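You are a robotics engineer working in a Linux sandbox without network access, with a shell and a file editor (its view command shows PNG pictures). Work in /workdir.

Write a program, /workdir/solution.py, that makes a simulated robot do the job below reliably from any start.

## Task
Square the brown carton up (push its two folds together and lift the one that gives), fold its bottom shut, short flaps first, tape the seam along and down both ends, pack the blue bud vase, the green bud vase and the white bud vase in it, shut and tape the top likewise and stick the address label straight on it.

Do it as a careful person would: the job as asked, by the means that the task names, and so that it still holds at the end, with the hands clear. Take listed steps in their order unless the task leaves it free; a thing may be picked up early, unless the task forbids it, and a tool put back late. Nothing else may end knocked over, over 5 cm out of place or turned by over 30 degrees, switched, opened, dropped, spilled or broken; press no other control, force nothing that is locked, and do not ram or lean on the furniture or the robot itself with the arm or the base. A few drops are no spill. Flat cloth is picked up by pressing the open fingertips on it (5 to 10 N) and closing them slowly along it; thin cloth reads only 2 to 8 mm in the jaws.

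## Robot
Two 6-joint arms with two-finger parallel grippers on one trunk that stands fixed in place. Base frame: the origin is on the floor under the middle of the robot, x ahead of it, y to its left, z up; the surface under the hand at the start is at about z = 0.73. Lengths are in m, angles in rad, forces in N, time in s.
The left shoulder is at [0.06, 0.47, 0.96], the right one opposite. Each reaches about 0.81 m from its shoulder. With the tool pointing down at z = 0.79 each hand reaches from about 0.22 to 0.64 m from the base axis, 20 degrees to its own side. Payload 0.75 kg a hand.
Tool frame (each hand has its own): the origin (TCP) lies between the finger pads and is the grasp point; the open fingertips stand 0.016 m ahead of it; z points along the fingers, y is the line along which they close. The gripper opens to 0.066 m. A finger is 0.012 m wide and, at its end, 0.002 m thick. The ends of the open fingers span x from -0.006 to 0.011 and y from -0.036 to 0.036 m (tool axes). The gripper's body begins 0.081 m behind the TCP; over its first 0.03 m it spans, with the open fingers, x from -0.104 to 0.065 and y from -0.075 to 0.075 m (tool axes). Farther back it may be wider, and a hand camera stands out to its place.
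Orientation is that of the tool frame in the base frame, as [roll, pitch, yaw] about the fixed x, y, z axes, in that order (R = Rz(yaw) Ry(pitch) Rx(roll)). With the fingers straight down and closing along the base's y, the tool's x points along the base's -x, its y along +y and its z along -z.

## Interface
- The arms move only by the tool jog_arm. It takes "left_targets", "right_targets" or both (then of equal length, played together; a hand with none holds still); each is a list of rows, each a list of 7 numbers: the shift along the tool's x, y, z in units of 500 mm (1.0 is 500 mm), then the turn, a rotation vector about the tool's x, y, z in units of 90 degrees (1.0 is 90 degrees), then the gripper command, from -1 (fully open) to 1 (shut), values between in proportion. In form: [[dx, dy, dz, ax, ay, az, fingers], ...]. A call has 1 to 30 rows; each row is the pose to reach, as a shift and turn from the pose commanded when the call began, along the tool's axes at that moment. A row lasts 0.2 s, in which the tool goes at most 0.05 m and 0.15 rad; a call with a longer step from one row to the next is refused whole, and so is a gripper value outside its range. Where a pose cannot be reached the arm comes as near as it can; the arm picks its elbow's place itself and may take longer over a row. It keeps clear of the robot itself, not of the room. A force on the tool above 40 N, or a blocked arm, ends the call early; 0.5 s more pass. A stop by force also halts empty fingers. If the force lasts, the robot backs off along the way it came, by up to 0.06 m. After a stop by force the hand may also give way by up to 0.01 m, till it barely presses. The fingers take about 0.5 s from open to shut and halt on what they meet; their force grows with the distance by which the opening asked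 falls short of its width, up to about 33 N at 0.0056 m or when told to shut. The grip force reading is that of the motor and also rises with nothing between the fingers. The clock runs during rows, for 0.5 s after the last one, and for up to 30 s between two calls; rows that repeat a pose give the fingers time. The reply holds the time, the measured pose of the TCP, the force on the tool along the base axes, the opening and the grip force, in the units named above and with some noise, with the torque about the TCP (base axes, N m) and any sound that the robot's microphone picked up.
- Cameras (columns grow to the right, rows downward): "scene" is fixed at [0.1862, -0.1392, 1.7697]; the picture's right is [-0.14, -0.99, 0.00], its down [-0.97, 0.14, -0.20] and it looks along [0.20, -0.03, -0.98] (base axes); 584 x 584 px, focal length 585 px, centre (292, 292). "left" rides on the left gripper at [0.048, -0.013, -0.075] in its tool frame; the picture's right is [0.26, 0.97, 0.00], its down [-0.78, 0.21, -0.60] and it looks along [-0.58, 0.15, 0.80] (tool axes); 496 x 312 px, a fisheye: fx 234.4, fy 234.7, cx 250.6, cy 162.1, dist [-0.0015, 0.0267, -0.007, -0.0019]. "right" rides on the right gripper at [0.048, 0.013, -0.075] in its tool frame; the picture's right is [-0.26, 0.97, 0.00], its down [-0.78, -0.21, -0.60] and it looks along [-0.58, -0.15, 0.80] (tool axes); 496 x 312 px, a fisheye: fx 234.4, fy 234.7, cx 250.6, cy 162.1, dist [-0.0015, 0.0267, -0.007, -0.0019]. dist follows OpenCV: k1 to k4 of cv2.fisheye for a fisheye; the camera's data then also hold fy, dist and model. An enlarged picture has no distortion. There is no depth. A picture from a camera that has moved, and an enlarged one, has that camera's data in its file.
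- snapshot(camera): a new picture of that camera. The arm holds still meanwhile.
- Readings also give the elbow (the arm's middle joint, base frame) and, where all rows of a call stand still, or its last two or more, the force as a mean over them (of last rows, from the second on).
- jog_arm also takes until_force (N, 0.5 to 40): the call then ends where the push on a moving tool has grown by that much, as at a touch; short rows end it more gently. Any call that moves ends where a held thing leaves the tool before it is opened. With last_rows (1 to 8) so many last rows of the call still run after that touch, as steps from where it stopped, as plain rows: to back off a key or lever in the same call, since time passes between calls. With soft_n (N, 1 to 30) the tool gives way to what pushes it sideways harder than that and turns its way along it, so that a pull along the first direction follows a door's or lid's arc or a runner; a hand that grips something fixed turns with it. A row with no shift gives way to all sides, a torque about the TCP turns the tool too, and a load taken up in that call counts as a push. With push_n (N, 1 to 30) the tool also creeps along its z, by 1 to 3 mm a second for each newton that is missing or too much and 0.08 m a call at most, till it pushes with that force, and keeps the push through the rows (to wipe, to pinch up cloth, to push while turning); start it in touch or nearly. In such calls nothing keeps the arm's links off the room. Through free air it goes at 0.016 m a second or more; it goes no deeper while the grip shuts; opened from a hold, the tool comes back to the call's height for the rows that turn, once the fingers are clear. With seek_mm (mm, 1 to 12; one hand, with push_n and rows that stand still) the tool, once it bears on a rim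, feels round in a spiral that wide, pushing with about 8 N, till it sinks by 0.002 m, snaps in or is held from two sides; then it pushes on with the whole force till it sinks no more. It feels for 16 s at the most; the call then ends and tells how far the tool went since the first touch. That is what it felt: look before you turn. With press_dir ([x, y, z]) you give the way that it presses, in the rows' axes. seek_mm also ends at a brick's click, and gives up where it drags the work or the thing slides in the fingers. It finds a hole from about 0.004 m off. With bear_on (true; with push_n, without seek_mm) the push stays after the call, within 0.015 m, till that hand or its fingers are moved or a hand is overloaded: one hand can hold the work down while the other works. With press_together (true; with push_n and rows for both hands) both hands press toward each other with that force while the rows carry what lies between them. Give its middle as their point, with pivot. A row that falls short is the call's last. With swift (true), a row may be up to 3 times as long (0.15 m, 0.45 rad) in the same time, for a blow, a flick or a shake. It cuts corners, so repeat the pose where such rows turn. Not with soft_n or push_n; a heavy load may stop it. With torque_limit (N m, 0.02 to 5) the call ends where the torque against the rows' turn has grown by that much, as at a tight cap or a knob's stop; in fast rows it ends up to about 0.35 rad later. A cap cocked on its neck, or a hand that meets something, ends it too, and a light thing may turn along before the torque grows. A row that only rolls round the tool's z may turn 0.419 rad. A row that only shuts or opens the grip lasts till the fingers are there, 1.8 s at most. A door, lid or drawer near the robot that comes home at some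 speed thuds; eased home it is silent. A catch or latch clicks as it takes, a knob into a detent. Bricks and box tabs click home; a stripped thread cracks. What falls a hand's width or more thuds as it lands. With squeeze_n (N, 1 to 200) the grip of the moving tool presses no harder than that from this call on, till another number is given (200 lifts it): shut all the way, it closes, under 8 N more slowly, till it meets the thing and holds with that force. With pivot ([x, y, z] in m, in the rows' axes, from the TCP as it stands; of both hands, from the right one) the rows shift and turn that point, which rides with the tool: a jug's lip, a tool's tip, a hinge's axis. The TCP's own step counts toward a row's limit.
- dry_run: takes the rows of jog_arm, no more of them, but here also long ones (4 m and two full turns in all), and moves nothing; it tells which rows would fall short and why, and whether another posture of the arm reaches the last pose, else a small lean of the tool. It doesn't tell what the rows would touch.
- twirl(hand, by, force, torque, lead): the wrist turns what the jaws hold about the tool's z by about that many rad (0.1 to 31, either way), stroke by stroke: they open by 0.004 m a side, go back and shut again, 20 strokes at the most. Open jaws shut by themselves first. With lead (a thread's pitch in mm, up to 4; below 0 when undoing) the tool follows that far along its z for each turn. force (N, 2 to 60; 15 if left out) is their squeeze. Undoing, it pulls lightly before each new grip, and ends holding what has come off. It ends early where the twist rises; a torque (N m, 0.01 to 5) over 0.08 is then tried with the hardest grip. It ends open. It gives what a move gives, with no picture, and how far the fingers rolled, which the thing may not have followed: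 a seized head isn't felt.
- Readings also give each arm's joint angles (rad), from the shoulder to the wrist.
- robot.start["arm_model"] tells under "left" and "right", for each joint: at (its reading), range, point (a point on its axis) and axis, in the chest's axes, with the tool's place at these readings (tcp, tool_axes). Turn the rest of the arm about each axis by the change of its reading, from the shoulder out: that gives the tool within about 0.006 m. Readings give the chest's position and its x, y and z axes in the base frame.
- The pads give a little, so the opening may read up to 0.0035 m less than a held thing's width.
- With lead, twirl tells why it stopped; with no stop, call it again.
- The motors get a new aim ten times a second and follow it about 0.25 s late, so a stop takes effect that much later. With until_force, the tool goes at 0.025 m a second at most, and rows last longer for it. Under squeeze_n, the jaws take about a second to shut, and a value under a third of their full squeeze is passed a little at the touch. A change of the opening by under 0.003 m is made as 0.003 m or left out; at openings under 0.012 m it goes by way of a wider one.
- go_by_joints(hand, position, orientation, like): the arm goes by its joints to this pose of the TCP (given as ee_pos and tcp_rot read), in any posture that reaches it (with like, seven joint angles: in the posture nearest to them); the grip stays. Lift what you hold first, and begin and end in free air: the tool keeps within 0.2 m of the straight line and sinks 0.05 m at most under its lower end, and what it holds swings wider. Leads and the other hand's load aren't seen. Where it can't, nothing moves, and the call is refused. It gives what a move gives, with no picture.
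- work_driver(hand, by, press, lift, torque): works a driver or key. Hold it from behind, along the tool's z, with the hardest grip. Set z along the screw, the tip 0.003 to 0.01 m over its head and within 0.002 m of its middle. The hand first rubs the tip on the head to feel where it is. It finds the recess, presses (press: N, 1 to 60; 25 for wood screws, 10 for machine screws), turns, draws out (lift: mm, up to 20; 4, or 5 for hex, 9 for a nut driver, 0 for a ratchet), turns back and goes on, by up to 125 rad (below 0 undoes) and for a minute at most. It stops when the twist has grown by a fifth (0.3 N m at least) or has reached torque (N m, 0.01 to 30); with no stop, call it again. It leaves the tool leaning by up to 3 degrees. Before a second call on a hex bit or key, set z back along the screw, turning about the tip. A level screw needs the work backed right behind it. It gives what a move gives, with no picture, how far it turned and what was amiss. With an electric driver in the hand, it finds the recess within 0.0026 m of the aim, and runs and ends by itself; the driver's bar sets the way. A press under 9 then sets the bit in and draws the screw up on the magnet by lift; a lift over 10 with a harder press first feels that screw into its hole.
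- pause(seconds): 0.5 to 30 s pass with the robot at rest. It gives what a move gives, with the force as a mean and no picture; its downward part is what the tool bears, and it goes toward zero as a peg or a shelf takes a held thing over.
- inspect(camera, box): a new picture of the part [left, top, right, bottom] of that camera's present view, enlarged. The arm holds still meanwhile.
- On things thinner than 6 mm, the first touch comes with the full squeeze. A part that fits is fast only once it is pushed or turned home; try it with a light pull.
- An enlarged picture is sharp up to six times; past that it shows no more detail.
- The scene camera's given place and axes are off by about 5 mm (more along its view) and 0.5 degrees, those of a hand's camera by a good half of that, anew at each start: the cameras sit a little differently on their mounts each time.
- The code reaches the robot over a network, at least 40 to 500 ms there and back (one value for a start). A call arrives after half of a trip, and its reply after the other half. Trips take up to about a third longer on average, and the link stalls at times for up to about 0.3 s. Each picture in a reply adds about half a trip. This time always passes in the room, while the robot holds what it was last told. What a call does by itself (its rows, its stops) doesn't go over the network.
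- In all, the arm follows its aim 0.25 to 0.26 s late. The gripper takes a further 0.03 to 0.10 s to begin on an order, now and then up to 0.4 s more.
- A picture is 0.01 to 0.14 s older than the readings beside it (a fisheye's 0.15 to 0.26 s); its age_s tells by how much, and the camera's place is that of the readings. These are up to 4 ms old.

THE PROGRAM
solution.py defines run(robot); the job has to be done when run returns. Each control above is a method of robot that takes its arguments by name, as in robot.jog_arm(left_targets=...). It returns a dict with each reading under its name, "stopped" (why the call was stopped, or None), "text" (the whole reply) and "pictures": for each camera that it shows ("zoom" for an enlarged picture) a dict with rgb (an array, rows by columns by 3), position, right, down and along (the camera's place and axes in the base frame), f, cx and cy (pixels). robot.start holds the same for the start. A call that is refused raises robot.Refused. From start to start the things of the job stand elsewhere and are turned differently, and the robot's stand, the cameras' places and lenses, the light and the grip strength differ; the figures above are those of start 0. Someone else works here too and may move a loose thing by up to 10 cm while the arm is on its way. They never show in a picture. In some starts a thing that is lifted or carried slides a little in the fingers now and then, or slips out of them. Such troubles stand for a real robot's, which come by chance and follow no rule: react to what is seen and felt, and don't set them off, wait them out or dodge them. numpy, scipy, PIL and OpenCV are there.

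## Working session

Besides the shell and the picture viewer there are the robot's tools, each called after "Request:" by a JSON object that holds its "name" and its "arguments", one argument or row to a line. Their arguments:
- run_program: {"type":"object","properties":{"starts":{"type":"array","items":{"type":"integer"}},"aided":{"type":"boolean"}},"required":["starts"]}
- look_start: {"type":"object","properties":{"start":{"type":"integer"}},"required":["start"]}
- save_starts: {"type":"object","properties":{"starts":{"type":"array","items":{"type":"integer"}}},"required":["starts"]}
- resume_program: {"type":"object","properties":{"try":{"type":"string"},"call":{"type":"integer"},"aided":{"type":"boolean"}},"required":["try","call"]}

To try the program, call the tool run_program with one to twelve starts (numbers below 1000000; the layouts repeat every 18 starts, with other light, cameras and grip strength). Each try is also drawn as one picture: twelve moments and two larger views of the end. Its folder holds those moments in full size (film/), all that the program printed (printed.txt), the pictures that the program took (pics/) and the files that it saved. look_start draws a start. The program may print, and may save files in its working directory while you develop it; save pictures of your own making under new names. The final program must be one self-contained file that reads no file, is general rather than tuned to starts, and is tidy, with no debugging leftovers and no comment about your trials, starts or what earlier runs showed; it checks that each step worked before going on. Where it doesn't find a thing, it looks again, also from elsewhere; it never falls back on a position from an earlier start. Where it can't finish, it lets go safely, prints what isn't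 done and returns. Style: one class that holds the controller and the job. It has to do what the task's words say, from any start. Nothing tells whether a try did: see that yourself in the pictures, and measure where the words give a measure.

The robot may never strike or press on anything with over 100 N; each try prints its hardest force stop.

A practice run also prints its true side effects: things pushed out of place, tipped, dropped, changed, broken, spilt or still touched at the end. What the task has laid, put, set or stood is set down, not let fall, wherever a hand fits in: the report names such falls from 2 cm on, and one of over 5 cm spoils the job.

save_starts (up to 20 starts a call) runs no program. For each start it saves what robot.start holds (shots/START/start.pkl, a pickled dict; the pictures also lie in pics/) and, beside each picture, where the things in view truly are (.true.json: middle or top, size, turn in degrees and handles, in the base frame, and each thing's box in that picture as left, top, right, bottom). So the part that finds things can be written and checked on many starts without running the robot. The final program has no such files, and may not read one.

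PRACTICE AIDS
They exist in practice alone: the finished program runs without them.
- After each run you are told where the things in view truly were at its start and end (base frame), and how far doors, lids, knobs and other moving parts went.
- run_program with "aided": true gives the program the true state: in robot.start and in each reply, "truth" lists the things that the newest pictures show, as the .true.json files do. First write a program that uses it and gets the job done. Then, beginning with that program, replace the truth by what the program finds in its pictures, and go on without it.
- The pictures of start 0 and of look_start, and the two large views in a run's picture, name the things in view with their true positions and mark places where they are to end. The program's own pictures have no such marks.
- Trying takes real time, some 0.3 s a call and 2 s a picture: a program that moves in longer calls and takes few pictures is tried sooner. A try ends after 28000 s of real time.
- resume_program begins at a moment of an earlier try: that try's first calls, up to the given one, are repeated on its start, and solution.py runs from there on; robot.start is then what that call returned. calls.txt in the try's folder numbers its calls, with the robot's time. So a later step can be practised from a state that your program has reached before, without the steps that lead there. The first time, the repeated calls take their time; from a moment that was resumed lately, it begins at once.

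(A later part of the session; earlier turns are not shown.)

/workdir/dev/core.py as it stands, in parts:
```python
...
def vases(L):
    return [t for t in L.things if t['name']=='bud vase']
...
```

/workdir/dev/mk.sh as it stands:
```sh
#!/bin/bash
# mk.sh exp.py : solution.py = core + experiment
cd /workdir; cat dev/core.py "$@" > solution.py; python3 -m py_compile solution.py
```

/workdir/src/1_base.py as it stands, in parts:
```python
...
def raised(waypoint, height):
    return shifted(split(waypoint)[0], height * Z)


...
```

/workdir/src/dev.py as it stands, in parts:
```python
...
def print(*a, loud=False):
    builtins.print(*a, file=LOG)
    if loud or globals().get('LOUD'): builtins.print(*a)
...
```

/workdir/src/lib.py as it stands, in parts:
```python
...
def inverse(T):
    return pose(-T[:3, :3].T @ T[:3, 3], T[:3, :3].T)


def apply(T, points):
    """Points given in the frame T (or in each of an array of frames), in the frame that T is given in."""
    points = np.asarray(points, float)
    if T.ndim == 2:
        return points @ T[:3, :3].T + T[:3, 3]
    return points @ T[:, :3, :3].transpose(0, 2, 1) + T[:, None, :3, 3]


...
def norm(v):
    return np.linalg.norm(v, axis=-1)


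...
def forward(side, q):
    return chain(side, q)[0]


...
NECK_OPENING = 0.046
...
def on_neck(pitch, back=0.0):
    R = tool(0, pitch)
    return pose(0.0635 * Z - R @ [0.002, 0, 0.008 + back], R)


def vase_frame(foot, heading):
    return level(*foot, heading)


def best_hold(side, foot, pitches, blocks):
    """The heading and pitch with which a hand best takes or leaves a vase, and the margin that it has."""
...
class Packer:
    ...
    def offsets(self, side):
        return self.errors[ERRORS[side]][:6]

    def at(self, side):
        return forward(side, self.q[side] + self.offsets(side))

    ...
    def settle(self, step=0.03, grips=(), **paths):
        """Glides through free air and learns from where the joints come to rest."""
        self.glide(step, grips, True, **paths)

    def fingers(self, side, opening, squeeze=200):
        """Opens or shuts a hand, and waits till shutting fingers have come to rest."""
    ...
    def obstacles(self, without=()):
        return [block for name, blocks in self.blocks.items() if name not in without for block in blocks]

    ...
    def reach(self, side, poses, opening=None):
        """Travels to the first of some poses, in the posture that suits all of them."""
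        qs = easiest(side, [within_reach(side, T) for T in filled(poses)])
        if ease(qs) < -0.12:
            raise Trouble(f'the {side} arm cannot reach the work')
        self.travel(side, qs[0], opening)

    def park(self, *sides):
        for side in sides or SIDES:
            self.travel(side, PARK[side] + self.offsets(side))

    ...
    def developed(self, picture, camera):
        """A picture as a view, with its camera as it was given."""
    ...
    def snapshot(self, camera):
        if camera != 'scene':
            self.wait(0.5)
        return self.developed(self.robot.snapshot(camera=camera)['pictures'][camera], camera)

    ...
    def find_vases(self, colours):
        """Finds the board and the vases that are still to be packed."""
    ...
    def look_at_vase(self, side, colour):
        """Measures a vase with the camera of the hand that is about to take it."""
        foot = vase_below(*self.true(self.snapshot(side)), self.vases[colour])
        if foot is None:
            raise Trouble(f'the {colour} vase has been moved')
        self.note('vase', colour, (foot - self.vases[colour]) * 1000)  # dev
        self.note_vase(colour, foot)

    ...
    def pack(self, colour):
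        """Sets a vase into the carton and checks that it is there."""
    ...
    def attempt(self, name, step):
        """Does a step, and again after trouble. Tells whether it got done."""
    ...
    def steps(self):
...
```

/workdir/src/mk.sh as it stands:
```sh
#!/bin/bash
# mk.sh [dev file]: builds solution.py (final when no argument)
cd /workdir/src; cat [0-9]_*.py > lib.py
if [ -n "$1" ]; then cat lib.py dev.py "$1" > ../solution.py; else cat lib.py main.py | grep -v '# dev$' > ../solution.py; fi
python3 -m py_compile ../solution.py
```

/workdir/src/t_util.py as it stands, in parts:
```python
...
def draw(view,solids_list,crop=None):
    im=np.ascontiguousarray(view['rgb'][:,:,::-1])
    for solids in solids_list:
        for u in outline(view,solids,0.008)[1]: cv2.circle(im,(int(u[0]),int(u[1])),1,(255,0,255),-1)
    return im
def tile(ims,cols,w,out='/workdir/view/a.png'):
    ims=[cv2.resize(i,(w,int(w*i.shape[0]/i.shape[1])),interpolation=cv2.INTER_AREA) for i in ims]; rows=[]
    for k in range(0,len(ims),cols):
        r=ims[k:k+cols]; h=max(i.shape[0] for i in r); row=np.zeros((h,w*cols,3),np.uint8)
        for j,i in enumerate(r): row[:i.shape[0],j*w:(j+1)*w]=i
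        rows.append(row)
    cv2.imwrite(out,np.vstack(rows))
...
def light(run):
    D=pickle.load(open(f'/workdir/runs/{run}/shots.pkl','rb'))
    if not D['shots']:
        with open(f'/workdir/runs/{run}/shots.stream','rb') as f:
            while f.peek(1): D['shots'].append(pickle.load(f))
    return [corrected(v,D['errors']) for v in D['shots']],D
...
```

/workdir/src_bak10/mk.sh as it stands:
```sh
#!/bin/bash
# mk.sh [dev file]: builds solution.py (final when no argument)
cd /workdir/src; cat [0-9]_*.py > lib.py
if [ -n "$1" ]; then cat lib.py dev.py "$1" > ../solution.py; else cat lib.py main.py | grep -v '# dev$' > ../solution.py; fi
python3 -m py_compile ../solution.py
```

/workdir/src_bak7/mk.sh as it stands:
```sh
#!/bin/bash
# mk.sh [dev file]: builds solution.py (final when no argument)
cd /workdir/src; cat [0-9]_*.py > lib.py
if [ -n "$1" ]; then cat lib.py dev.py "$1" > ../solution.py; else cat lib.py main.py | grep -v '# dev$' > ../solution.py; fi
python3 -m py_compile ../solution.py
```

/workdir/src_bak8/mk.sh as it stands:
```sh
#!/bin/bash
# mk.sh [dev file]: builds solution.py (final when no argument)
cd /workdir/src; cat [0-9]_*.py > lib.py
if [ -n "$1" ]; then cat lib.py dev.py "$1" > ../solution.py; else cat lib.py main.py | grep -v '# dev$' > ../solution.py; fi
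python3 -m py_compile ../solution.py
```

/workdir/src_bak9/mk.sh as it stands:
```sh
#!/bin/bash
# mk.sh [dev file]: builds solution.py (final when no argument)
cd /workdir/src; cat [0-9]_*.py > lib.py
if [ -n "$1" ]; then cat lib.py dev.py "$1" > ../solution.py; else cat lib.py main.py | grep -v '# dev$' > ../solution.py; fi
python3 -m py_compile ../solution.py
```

View /workdir/view/a.png

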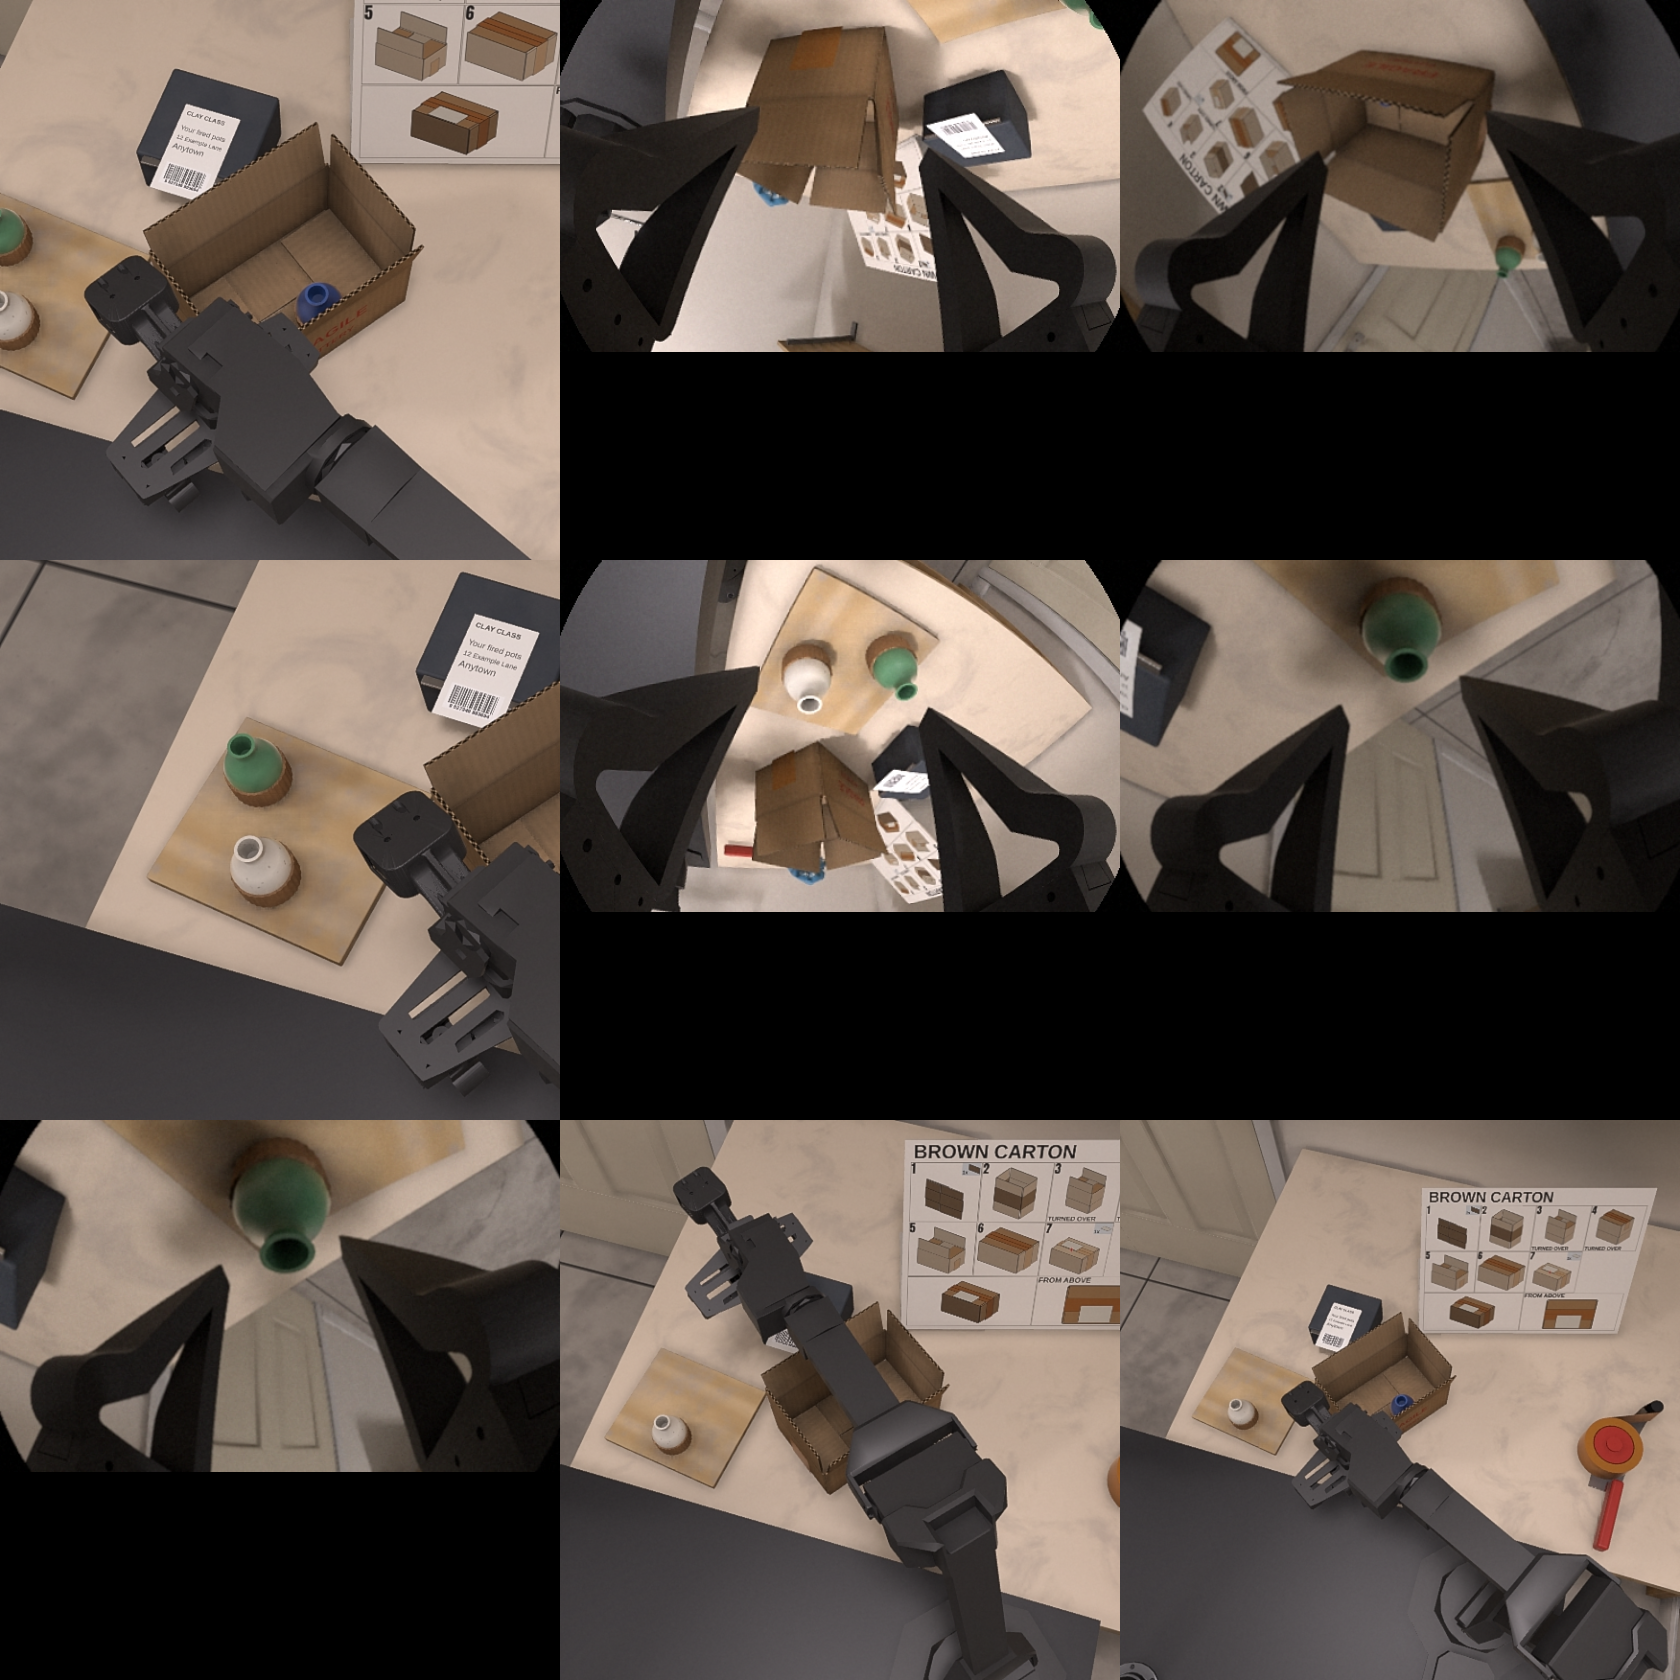

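```bash
cd /workdir/src; cat x/r1.py; cat x/all.py; grep MARK ../runs/136_start4062/log.txt; cat > x/v1.py <<'EOF'
STATE = '136_start4062/m9'
LOUD = 0
def experiment(J):
    def show(tag):
        J.developed(J.robot.snapshot(camera='right')['pictures']['right'], 'right')
        H = J.at('right')
        for t in J.robot.things:
            if t['name'] == 'bud vase' and norm(np.array(t['centre']) - H[:3, 3]) < 0.12:
                print(tag, 't %.1f' % J.robot.time, 'hand', H[:3, 3], 'vase in hand', np.round(1000 * apply(inverse(H), t['centre']), 1), 'tilt', t['tilt'], 'open', J.opening['right'], J.robot.last['right_grasp_force'], loud=True)
    def trace(side, q):
        start = J.order[side].aim + J.offsets(side)
        qs = np.linspace(start, q, 2 + int(np.abs(q - start).max() / 0.09))
        show('before')
        for T in forward(side, qs[1:]):
            J.settle(0.04, **{side: T}); show('on')
    J.trace = trace
    J.count -= 1
    J.attempt(*J.steps()[9])
EOF
./mk.sh x/v1.py
```

```text
STATE='133_start4032/m5'
def experiment(J):
    k=J.count; J.count-=1
    name,step=J.steps()[k]
    print('done',J.attempt(name,step),loud=True)

def experiment(J):
    J.work()
MARK m0 call 1 t 1.1
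MARK m1 call 68 t 80.7
MARK m2 call 177 t 281.2
MARK m3 call 204 t 316.3
MARK m4 call 245 t 367.9
MARK m5 call 303 t 483.8
MARK m6 call 467 t 723.3
MARK m7 call 544 t 828.2
MARK m8 call 585 t 880.9
MARK m9 call 635 t 944.1
```

Request:
{"name": "resume_program", "arguments": {
  "try": "136_start4062",
  "call": 635,
  "aided": true
}}

```text
start 4062: the program ran to its end; ended at 1010 s after 75 calls; force stops 0; side effects: none; picture: runs/137_start4062/film.png
truly, at the start (base frame, m): brown carton middle [0.361, -0.284, 0.732], turned -46.0 degrees; bud vase middle [0.359, -0.016, 0.777], turned -98.0 degrees; brown carton inside top [0.331, -0.313, 0.798], turned -46.0 degrees; bud vase middle [0.364, 0.08, 0.777], turned -98.0 degrees; bud vase middle [0.28, 0.039, 0.777], turned -98.0 degrees; address label middle [0.491, -0.092, 0.805], turned -92.0 degrees; brown carton left wall middle [0.337, -0.258, 0.738], turned to 2.0 degrees (shut 90.0, open 0.0); brown carton left bottom flap middle [0.281, -0.312, 0.738], turned to 0.0 degrees (shut 90.0, open 0.0); brown carton front bottom flap middle [0.303, -0.34, 0.732], turned to 0.1 degrees (shut 90.0, open 0.0); brown carton left top flap middle [0.393, -0.205, 0.738], turned to 0.0 degrees (shut 90.0, open 0.0); brown carton front top flap middle [0.42, -0.228, 0.732], turned to 0.0 degrees (shut 90.0, open 0.0); brown carton back wall middle [0.451, -0.378, 0.74], turned to 178.0 degrees (shut 90.0, open 0.0); brown carton back bottom flap middle [0.392, -0.434, 0.74], turned to 0.0 degrees (shut 90.0, open 0.0); brown carton back top flap middle [0.51, -0.321, 0.74], turned to -0.2 degrees (shut 90.0, open 0.0); vase board middle [0.323, 0.038, 0.736], turned 82.0 degrees; label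 feeder middle [0.523, -0.093, 0.767], turned -92.0 degrees
truly, at the end (base frame, m): brown carton middle [0.425, -0.167, 0.78], turned -38.0 degrees; bud vase middle [0.373, -0.259, 0.77], turned 75.0 degrees; brown carton inside top [0.384, -0.22, 0.738], turned -38.0 degrees; bud vase middle [0.41, -0.216, 0.77], turned -112.0 degrees; bud vase middle [0.28, 0.039, 0.777], turned -98.0 degrees; address label middle [0.491, -0.092, 0.805], turned -92.0 degrees; brown carton back top flap middle [0.34, -0.279, 0.861], turned to -11.6 degrees (shut 90.0, open 0.0); brown carton left top flap middle [0.304, -0.158, 0.857], turned to -0.0 degrees (shut 90.0, open 0.0); brown carton front top flap middle [0.428, -0.162, 0.861], turned to -10.7 degrees (shut 90.0, open 0.0); brown carton right top flap middle [0.465, -0.283, 0.857], turned to 0.0 degrees (shut 90.0, open 0.0); brown carton back wall middle [0.344, -0.274, 0.78], turned to 90.9 degrees (shut 90.0, open 0.0); brown carton left wall middle [0.304, -0.158, 0.78], turned to 89.1 degrees (shut 90.0, open 0.0); brown carton right wall middle [0.465, -0.283, 0.78], turned to 89.1 degrees (shut 90.0, open 0.0); brown carton left bottom flap middle [0.33, -0.178, 0.735], turned to 89.7 degrees (shut 90.0, open 0.0); brown carton back bottom flap middle [0.364, -0.248, 0.732], turned to 90.0 degrees (shut 90.0, open 0.0); brown carton front bottom flap middle [0.404, -0.193, 0.732], turned to 90.1 degrees (shut 90.0, open 0.0)
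truly, parts that move: brown carton left wall turns from 90 (shut) to 0 (open) degrees: 2 at the start, 2 to 135.1 on the way, 89.1 at the end; brown carton left bottom flap turns from 90 (shut) to 0 (open) degrees: 0 at the start, 0 to 139.4 on the way, 89.7 at the end; brown carton front bottom flap turns from 90 (shut) to 0 (open) degrees: 0.1 at the start, -20.5 to 90.5 on the way, 90.1 at the end; brown carton left top flap turns from 90 (shut) to 0 (open) degrees: 0 at the start, 0 to 0 on the way, -0 at the end; brown carton front top flap turns from 90 (shut) to 0 (open) degrees: 0 at the start, -23.3 to 2.6 on the way, -10.7 at the end; brown carton back wall turns from 90 (shut) to 0 (open) degrees: 178 at the start, 45 to 178 on the way, 90.9 at the end; brown carton back bottom flap turns from 90 (shut) to 0 (open) degrees: 0 at the start, -31.2 to 90.5 on the way, 90 at the end; brown carton back top flap turns from 90 (shut) to 0 (open) degrees: -0.2 at the start, -26.2 to 3.2 on the way, -11.6 at the end
before t 981.8 hand [0.371 0.084 0.848] vase in hand [21.7  2.9 35.2] tilt 1 open 0.0196 18.6
on t 982.7 hand [0.386 0.065 0.876] vase in hand [20.8  2.9 35.6] tilt 1 open 0.0196 18.6
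on t 983.6 hand [0.399 0.041 0.905] vase in hand [20.8  3.2 35.7] tilt 1 open 0.0196 18.8
on t 984.7 hand [0.409 0.017 0.926] vase in hand [24.9  1.9 40. ] tilt 2 open 0.0204 18.3
on t 985.6 hand [ 0.418 -0.009  0.95 ] vase in hand [25.   1.8 40.4] tilt 2 open 0.0204 18.7
on t 986.5 hand [ 0.426 -0.038  0.971] vase in hand [23.9  2.3 39.2] tilt 3 open 0.0204 18.5
on t 987.5 hand [ 0.429 -0.064  0.992] vase in hand [24.6  1.9 39.2] tilt 4 open 0.0204 19.3
on t 988.5 hand [ 0.43  -0.094  1.009] vase in hand [23.6  2.3 39.7] tilt 4 open 0.0204 18.7
on t 989.5 hand [ 0.426 -0.124  1.025] vase in hand [23.3  1.5 38.4] tilt 5 open 0.0204 18.4
on t 990.4 hand [ 0.423 -0.153  1.038] vase in hand [24.2  1.1 39. ] tilt 6 open 0.0204 18.8
on t 991.2 hand [ 0.415 -0.18   1.05 ] vase in hand [23.5  2.3 38.1] tilt 7 open 0.0204 18.7
on t 992.1 hand [ 0.406 -0.208  1.058] vase in hand [24.2  1.3 38.5] tilt 8 open 0.0204 18.7
before t 992.1 hand [ 0.406 -0.208  1.058] vase in hand [24.2  1.3 38.5] tilt 8 open 0.0204 18.7
on t 993.3 hand [ 0.412 -0.207  1.023] vase in hand [22.8  1.8 38.4] tilt 6 open 0.0204 18.5
on t 994.2 hand [ 0.415 -0.205  0.991] vase in hand [23.6  1.  40.1] tilt 6 open 0.0204 18.5
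end 1009.5 calls 710 real 41 step 9 MB 187
```

```bash
cd /workdir/src; sed -n 1,294p 1_base.py | grep -n -i "hand_points\|def tip_at\|def tip_of\|TIP" | head -20; sed -n '/^def tip_at/,/^def tip_of/p;/^def hand_points/,/^def room/p' 1_base.py; grep -h "neck" ../runs/1[0-3]*/log.txt | awk '{print $2}' | sort | uniq -c | sort -k2 | awk '{printf "%s:%s ", $2,$1}'
cat > x/v2.py <<'EOF'
STATE = '136_start4062/m9'
LOUD = 0
def experiment(J):
    def show(tag):
        J.developed(J.robot.snapshot(camera='right')['pictures']['right'], 'right')
        H = J.at('right')
        for t in J.robot.things:
            if t['name'] == 'bud vase' and norm(np.array(t['centre']) - H[:3, 3]) < 0.12:
                print(tag, 't %.1f' % J.robot.time, 'hand', H[:3, 3], 'vase in hand', np.round(1000 * apply(inverse(H), t['centre']), 1), 'tilt', t['tilt'], 'open', J.opening['right'], J.robot.last['right_grasp_force'], loud=True)
    J.find_vases(list(J.vases)); J.park()
    colour = 'green'
    (heading, pitch), margin = best_hold('right', J.vases[colour], (89,), J.obstacles([colour]))
    print(heading, pitch, margin, loud=True)
    (heading, pitch), margin = best_hold('right', J.vases[colour], (72,), J.obstacles([colour]))
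    def hand(back): return vase_frame(J.vases[colour], heading) @ on_neck(pitch, back)
    J.reach('right', [hand(0.06), hand(0)], NECK_OPENING)
    J.look_at_vase('right', colour)
    J.settle(0.012, right=hand(0.027))
    J.look_at_vase('right', colour)
    J.settle(0.006, right=hand(0.018))
    for dz in (0.012, 0.010, 0.008, 0.006, 0.004, 0.002, 0, -0.002, -0.004, -0.006, -0.008):
        J.settle(0.006, right=raised(hand(0), dz))
        J.fingers('right', 0, 20)
        show('dz %.0f' % (1000 * dz))
        J.fingers('right', NECK_OPENING)
EOF
./mk.sh x/v2.py
```

```text
31:TIP, WIDE = 0.016, 0.066
152:def tip_at(point, R, x=0.003, y=0.0):
154:    return pose(np.asarray(point) - R @ [x, y, TIP], R)
157:def tip_of(T, x=0.003, y=0.0):
158:    return apply(T, [x, y, TIP])
216:def hand_points(side, opening):
def tip_at(point, R, x=0.003, y=0.0):
    """Tool pose that brings the spot (x, y) of the fingers' end to a point."""
    return pose(np.asarray(point) - R @ [x, y, TIP], R)


def tip_of(T, x=0.003, y=0.0):
def hand_points(side, opening):
    """Points on the outside of a hand, in its tool frame."""
    half = 500 * opening
    fingers = [grid((back, 0, front), (-y - half, -half, half, y + half), [z])
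               for back, front, y, z in ((-1, 7, 2, 16), (-10, 12, 10, 0), (-19, 19, 24, -24), (-28, 28, 32, -50))]
    rail = [grid((-20, 0, 20), (-76, -52, 52, 76), (-70, -98)), grid((-40, 30), (-26, 0, 26), (-70, -98))]
    camera = grid((42, 65), (4 * SIGN[side], 24 * SIGN[side]), (-68, -92))
    housing = grid((-112, -92, -72, -50), (-28, 0, 28), (-94, -134))
    wrist = grid((-32, 0, 32), (-32, 0, 32), (-134, -165, -200, -230))
    return np.vstack(fingers + rail + [camera, housing, wrist]) / 1000


HAND_BALLS = np.array([[0, 0, -0.025], [0, -0.045, -0.085], [0, 0.045, -0.085], [-0.08, 0, -0.114],
                       [0.053, 0, -0.08], [0, 0, -0.14], [0, 0, -0.2]])
BALL_RADII = np.array([0.045, 0.045, 0.045, 0.047, 0.03, 0.05, 0.05] + [0.05] * 5 + [0.06] * 4)


def arm_balls(side, q):
    """Centres of the balls that cover an arm, for an array of postures."""
    T, elbow, wrist, _ = chain(side, q)
    fore = [wrist + (elbow - wrist) * part for part in (0.2, 0.4, 0.6, 0.8, 1.0)]
    upper = [elbow + (SHOULDER[side] - elbow) * part for part in (0.25, 0.5, 0.75, 1.0)]
    return np.concatenate([apply(T, HAND_BALLS), np.stack(fore + upper, axis=1)], axis=1)


def block_distance(block, points):
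    """Distance of points from a block (pose, half sizes, or radius and half height); negative inside it."""
    local = (points - block[0][:3, 3]) @ block[0][:3, :3]
    if len(block[1]) == 2:
        local = np.stack([norm(local[..., :2]), local[..., 2]], axis=-1)
    over = np.abs(local) - block[1]
    return norm(np.maximum(over, 0)) + np.minimum(over.max(axis=-1), 0)


def follow(side, q, poses):
    """Postures for a row of poses, each the nearest to the one before; None if a pose is out of reach."""
    found = []
    for T in poses:
        options = postures(side, T)
        if not options:
            return None
        for option in options:
            option[3::2] = q[3::2] + wrap(option[3::2] - q[3::2])
        q = options[np.abs(np.array(options) - q).sum(axis=1).argmin()]
        found.append(q)
    return np.array(found)


def ease(qs):
    """How far (rad) postures stay from the joints' ends, from a straight arm and from a straight wrist."""
    if qs is None:
        return -1.0
    qs = np.atleast_2d(qs)
    flipped = np.ptp(np.sign(qs[:, 4])) > 0
    return min((qs - JOINT_LOW).min(), (JOINT_HIGH - qs).min(), qs[:, 2].min() - 0.55,
               -0.1 if flipped else np.abs(qs[:, 4]).min() - 0.08)


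def easiest(side, waypoints):
    """The postures that take an arm through waypoints with the most ease; None if there are none."""
    poses = [split(waypoint)[0] for waypoint in waypoints]
    ways = [follow(side, q, poses) for q in postures(side, poses[0])]
    ways = [qs for qs in ways if qs is not None]
    return max(ways, key=lambda qs: min(ease(qs), 0.3) + 0.01 * np.sign(qs[0, 4])) if ways else None


def room(side, qs, blocks, points):
0.019:1 0.0193:2 0.0194:4 0.0195:8 0.0196:30 0.0197:8 0.0198:53 0.0199:29 0.02:35 0.0201:13 0.0202:20 0.0203:6 0.0204:7 0.0205:6 0.0206:1 0.0207:6 0.0209:1 0.0216:1 0.0219:1 0.0245:1 0.0252:3 0.0378:1 
```

Request:
{"name": "resume_program", "arguments": {
  "try": "136_start4062",
  "call": 635,
  "aided": true
}}

```text
start 4062: the program ran to its end; ended at 1007 s after 59 calls; force stops 0; side effects: none; picture: runs/138_start4062/film.png
truly, at the start (base frame, m): brown carton middle [0.361, -0.284, 0.732], turned -46.0 degrees; bud vase middle [0.359, -0.016, 0.777], turned -98.0 degrees; brown carton inside top [0.331, -0.313, 0.798], turned -46.0 degrees; bud vase middle [0.364, 0.08, 0.777], turned -98.0 degrees; bud vase middle [0.28, 0.039, 0.777], turned -98.0 degrees; address label middle [0.491, -0.092, 0.805], turned -92.0 degrees; brown carton left wall middle [0.337, -0.258, 0.738], turned to 2.0 degrees (shut 90.0, open 0.0); brown carton left bottom flap middle [0.281, -0.312, 0.738], turned to 0.0 degrees (shut 90.0, open 0.0); brown carton front bottom flap middle [0.303, -0.34, 0.732], turned to 0.1 degrees (shut 90.0, open 0.0); brown carton left top flap middle [0.393, -0.205, 0.738], turned to 0.0 degrees (shut 90.0, open 0.0); brown carton front top flap middle [0.42, -0.228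, 0.732], turned to 0.0 degrees (shut 90.0, open 0.0); brown carton back wall middle [0.451, -0.378, 0.74], turned to 178.0 degrees (shut 90.0, open 0.0); brown carton back bottom flap middle [0.392, -0.434, 0.74], turned to 0.0 degrees (shut 90.0, open 0.0); brown carton back top flap middle [0.51, -0.321, 0.74], turned to -0.2 degrees (shut 90.0, open 0.0); vase board middle [0.323, 0.038, 0.736], turned 82.0 degrees; label feeder middle [0.523, -0.093, 0.767], turned -92.0 degrees
truly, at the end (base frame, m): brown carton middle [0.425, -0.167, 0.78], turned -38.0 degrees; bud vase middle [0.379, -0.257, 0.77], turned 78.0 degrees; brown carton inside top [0.384, -0.219, 0.738], turned -38.0 degrees; bud vase middle [0.38, 0.106, 0.777], turned -98.0 degrees; bud vase middle [0.28, 0.039, 0.777], turned -98.0 degrees; address label middle [0.491, -0.092, 0.805], turned -92.0 degrees; vase board middle [0.323, 0.038, 0.736], turned 82.0 degrees; label feeder middle [0.523, -0.093, 0.767], turned -92.0 degrees; brown carton left wall middle [0.304, -0.158, 0.78], turned to 89.0 degrees (shut 90.0, open 0.0); brown carton left top flap middle [0.304, -0.158, 0.857], turned to -0.0 degrees (shut 90.0, open 0.0); brown carton front top flap middle [0.429, -0.162, 0.861], turned to -10.7 degrees (shut 90.0, open 0.0); brown carton left bottom flap middle [0.331, -0.178, 0.736], turned to 89.8 degrees (shut 90.0, open 0.0); brown carton front bottom flap middle [0.404, -0.193, 0.732], turned to 90.1 degrees (shut 90.0, open 0.0); brown carton back bottom flap middle [0.365, -0.247, 0.732], turned to 90.0 degrees (shut 90.0, open 0.0); brown carton back wall middle [0.344, -0.274, 0.78], turned to 91.0 degrees (shut 90.0, open 0.0); brown carton right bottom flap middle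 [0.439, -0.262, 0.735], turned to 89.8 degrees (shut 90.0, open 0.0)
truly, parts that move: brown carton left wall turns from 90 (shut) to 0 (open) degrees: 2 at the start, 2 to 89 on the way, 89 at the end; brown carton left bottom flap turns from 90 (shut) to 0 (open) degrees: 0 at the start, 0 to 89.8 on the way, 89.8 at the end; brown carton front bottom flap turns from 90 (shut) to 0 (open) degrees: 0.1 at the start, 0.1 to 90.1 on the way, 90.1 at the end; brown carton left top flap turns from 90 (shut) to 0 (open) degrees: 0 at the start, 0 to 0 on the way, -0 at the end; brown carton front top flap turns from 90 (shut) to 0 (open) degrees: 0 at the start, -10.7 to 0 on the way, -10.7 at the end; brown carton back wall turns from 90 (shut) to 0 (open) degrees: 178 at the start, 91 to 178 on the way, 91 at the end; brown carton back bottom flap turns from 90 (shut) to 0 (open) degrees: 0 at the start, 0 to 90 on the way, 90 at the end; brown carton back top flap turns from 90 (shut) to 0 (open) degrees: -0.2 at the start, -11.6 to -0.2 on the way, -11.6 at the end
1.0622473312796452 89 -1.0
dz 12 t 964.2 hand [0.37  0.083 0.825] vase in hand [19.5  3.5 44.2] tilt 1 open 0.0204 19.5
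dz 12 t 964.2 hand [0.37  0.083 0.825] vase in hand [92.9 57.8 20.5] tilt 0 open 0.0204 19.5
dz 10 t 969.1 hand [0.371 0.083 0.823] vase in hand [19.3  3.9 41.8] tilt 2 open 0.0204 19.1
dz 10 t 969.1 hand [0.371 0.083 0.823] vase in hand [92.5 58.5 17.8] tilt 0 open 0.0204 19.1
dz 8 t 974.1 hand [0.371 0.082 0.819] vase in hand [16.2  3.5 38.5] tilt 2 open 0.0199 19.2
dz 8 t 974.1 hand [0.371 0.082 0.819] vase in hand [90.7 58.5 14.1] tilt 0 open 0.0199 19.2
dz 6 t 979.2 hand [0.37  0.082 0.816] vase in hand [12.8  1.6 37.3] tilt 1 open 0.0199 18.5
dz 6 t 979.2 hand [0.37  0.082 0.816] vase in hand [89.  57.9 12.6] tilt 0 open 0.0199 18.5
dz 4 t 984.3 hand [0.37  0.083 0.817] vase in hand [12.9  1.9 37.6] tilt 0 open 0.0199 18.1
dz 4 t 984.3 hand [0.37  0.083 0.817] vase in hand [90.1 57.6 12.4] tilt 0 open 0.0199 18.1
dz 2 t 990.1 hand [0.372 0.082 0.816] vase in hand [11.5  2.7 37.6] tilt 0 open 0.0199 17.8
dz 2 t 990.1 hand [0.372 0.082 0.816] vase in hand [90.5 59.4 11.4] tilt 0 open 0.0199 17.8
dz 0 t 995.6 hand [0.372 0.083 0.816] vase in hand [10.4  2.8 37.6] tilt 0 open 0.0196 18.1
dz 0 t 995.6 hand [0.372 0.083 0.816] vase in hand [91.5 59.2 10.4] tilt 0 open 0.0196 18.1
dz -2 t 1001.4 hand [0.372 0.084 0.816] vase in hand [ 7.5  2.8 38.2] tilt 0 open 0.0185 17.6
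dz -2 t 1001.4 hand [0.372 0.084 0.816] vase in hand [92.1 58.1  9.1] tilt 0 open 0.0185 17.6
 0, 20)
    ~~~~~~~~~^^^^^^^^^^^^^^^^
  File "solution.py", line 1276, in fingers
    self.play({side: [self.order[side]] * 2}, squeeze_n=squeeze)
    ~~~~~~~~~^^^^^^^^^^^^^^^^^^^^^^^^^^^^^^^^^^^^^^^^^^^^^^^^^^^
  File "solution.py", line 2546, in play
    super().play(orders, *a, **k); self.jot(orders, 'jog')
    ~~~~~~~~~~~~^^^^^^^^^^^^^^^^^
  File "solution.py", line 1222, in play
    self.check_loads(reply)
    ~~~~~~~~~~~~~~~~^^^^^^^
  File "solution.py", line 1198, in check_loads
    raise Trouble(f'the {side} hand has lost its hold')
<run_path>.Trouble: the right hand has lost its hold

end 1006.6 calls 694 real 33 step 9 MB 187
```

```bash
cd /workdir/src; cat > x/v3.py <<'EOF'
STATE = '136_start4062/m9'
LOUD = 0
def experiment(J):
    def show(tag):
        J.developed(J.robot.snapshot(camera='right')['pictures']['right'], 'right')
        H = J.at('right')
        for t in J.robot.things:
            if t['name'] == 'bud vase' and norm(np.array(t['centre']) - H[:3, 3]) < 0.08:
                print(tag, 't %.1f' % J.robot.time, 'hand', H[:3, 3], 'vase in hand', np.round(1000 * apply(inverse(H), t['centre']), 1), 'tilt', t['tilt'], 'open', J.opening['right'], J.robot.last['right_grasp_force'], loud=True)
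    check = J.check_vase
    def check_vase(side):
        show('check'); check(side)
    J.check_vase = check_vase
    J.pack('green')
    J.pack('white')
EOF
./mk.sh x/v3.py
```

```text
(no output)
```

Request:
{"name": "resume_program", "arguments": {
  "try": "136_start4062",
  "call": 635,
  "aided": true
}}

```text
start 4062: the program ran to its end; ended at 1055 s after 93 calls; force stops 0; side effects: none; picture: runs/139_start4062/film.png
truly, at the start (base frame, m): brown carton middle [0.361, -0.284, 0.732], turned -46.0 degrees; bud vase middle [0.359, -0.016, 0.777], turned -98.0 degrees; brown carton inside top [0.331, -0.313, 0.798], turned -46.0 degrees; bud vase middle [0.364, 0.08, 0.777], turned -98.0 degrees; bud vase middle [0.28, 0.039, 0.777], turned -98.0 degrees; address label middle [0.491, -0.092, 0.805], turned -92.0 degrees; brown carton left wall middle [0.337, -0.258, 0.738], turned to 2.0 degrees (shut 90.0, open 0.0); brown carton left bottom flap middle [0.281, -0.312, 0.738], turned to 0.0 degrees (shut 90.0, open 0.0); brown carton front bottom flap middle [0.303, -0.34, 0.732], turned to 0.1 degrees (shut 90.0, open 0.0); brown carton left top flap middle [0.393, -0.205, 0.738], turned to 0.0 degrees (shut 90.0, open 0.0); brown carton front top flap middle [0.42, -0.228, 0.732], turned to 0.0 degrees (shut 90.0, open 0.0); brown carton back wall middle [0.451, -0.378, 0.74], turned to 178.0 degrees (shut 90.0, open 0.0); brown carton back bottom flap middle [0.392, -0.434, 0.74], turned to 0.0 degrees (shut 90.0, open 0.0); brown carton back top flap middle [0.51, -0.321, 0.74], turned to -0.2 degrees (shut 90.0, open 0.0); vase board middle [0.323, 0.038, 0.736], turned 82.0 degrees; label feeder middle [0.523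, -0.093, 0.767], turned -92.0 degrees
truly, at the end (base frame, m): brown carton middle [0.425, -0.167, 0.78], turned -38.0 degrees; bud vase middle [0.379, -0.259, 0.77], turned 76.0 degrees; brown carton inside top [0.384, -0.219, 0.738], turned -38.0 degrees; bud vase middle [0.419, -0.207, 0.77], turned -107.0 degrees; bud vase middle [0.361, -0.212, 0.771], turned -113.0 degrees; address label middle [0.491, -0.092, 0.805], turned -92.0 degrees; brown carton back top flap middle [0.34, -0.279, 0.861], turned to -11.6 degrees (shut 90.0, open 0.0); brown carton right top flap middle [0.465, -0.282, 0.857], turned to 0.0 degrees (shut 90.0, open 0.0); brown carton front top flap middle [0.429, -0.162, 0.861], turned to -10.7 degrees (shut 90.0, open 0.0); brown carton left top flap middle [0.304, -0.158, 0.857], turned to -0.0 degrees (shut 90.0, open 0.0); brown carton back wall middle [0.344, -0.273, 0.78], turned to 91.0 degrees (shut 90.0, open 0.0); brown carton right wall middle [0.465, -0.283, 0.78], turned to 89.0 degrees (shut 90.0, open 0.0); brown carton left wall middle [0.304, -0.158, 0.78], turned to 89.0 degrees (shut 90.0, open 0.0); brown carton right bottom flap middle [0.439, -0.262, 0.735], turned to 89.7 degrees (shut 90.0, open 0.0); brown carton back bottom flap middle [0.365, -0.247, 0.732], turned to 90.0 degrees (shut 90.0, open 0.0); brown carton front bottom flap middle [0.404, -0.193, 0.732], turned to 90.1 degrees (shut 90.0, open 0.0)
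truly, parts that move: brown carton left wall turns from 90 (shut) to 0 (open) degrees: 2 at the start, 2 to 89 on the way, 89 at the end; brown carton left bottom flap turns from 90 (shut) to 0 (open) degrees: 0 at the start, 0 to 89.8 on the way, 89.7 at the end; brown carton front bottom flap turns from 90 (shut) to 0 (open) degrees: 0.1 at the start, 0.1 to 90.1 on the way, 90.1 at the end; brown carton left top flap turns from 90 (shut) to 0 (open) degrees: 0 at the start, 0 to 0 on the way, -0 at the end; brown carton front top flap turns from 90 (shut) to 0 (open) degrees: 0 at the start, -10.7 to 0 on the way, -10.7 at the end; brown carton back wall turns from 90 (shut) to 0 (open) degrees: 178 at the start, 90.9 to 178 on the way, 91 at the end; brown carton back bottom flap turns from 90 (shut) to 0 (open) degrees: 0 at the start, 0 to 90 on the way, 90 at the end; brown carton back top flap turns from 90 (shut) to 0 (open) degrees: -0.2 at the start, -11.6 to -0.2 on the way, -11.6 at the end
check t 978.7 hand [0.371 0.082 0.845] vase in hand [17.5  2.3 35.6] tilt 1 open 0.0199 19.0
check t 983.1 hand [ 0.416 -0.204  0.99 ] vase in hand [15.9  1.4 35.5] tilt 4 open 0.0199 18.5
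check t 1035.7 hand [0.285 0.045 0.847] vase in hand [ 5.4  3.6 40.9] tilt 0 open 0.0199 19.5
check t 1040.9 hand [ 0.366 -0.205  0.992] vase in hand [ 9.1  0.7 38.8] tilt 10 open 0.0193 18.3
end 1055.2 calls 728 real 60 step 9 MB 193
```

```bash
cd /workdir/src; cat > t63.py <<'EOF'
from t_util import *
ims=[]
for run,pick in (('137_start4062',None),('139_start4062',None),('138_start4062',None)):
    V,D=light(run)
    W=[v for v in V if v['camera']=='right']
    print(run,[(v['call']) for v in W])
    sel={'137_start4062':[3,5,6,8],'139_start4062':[3,4,-4,-3],'138_start4062':[2,4,6,9]}[run]
    for i in sel:
        im=draw(W[i],[])[40:240,150:370]
        ims.append(im)
tile(ims,4,400)
EOF
python3 t63.py
```

```text
137_start4062 [650, 663, 666, 671, 673, 675, 677, 679, 681, 683, 685, 687, 689, 691, 693, 694, 696, 698, 709]
139_start4062 [646, 659, 662, 667, 670, 681, 691, 704, 707, 713, 717, 728]
138_start4062 [646, 649, 654, 659, 664, 669, 674, 679, 684, 689]
```

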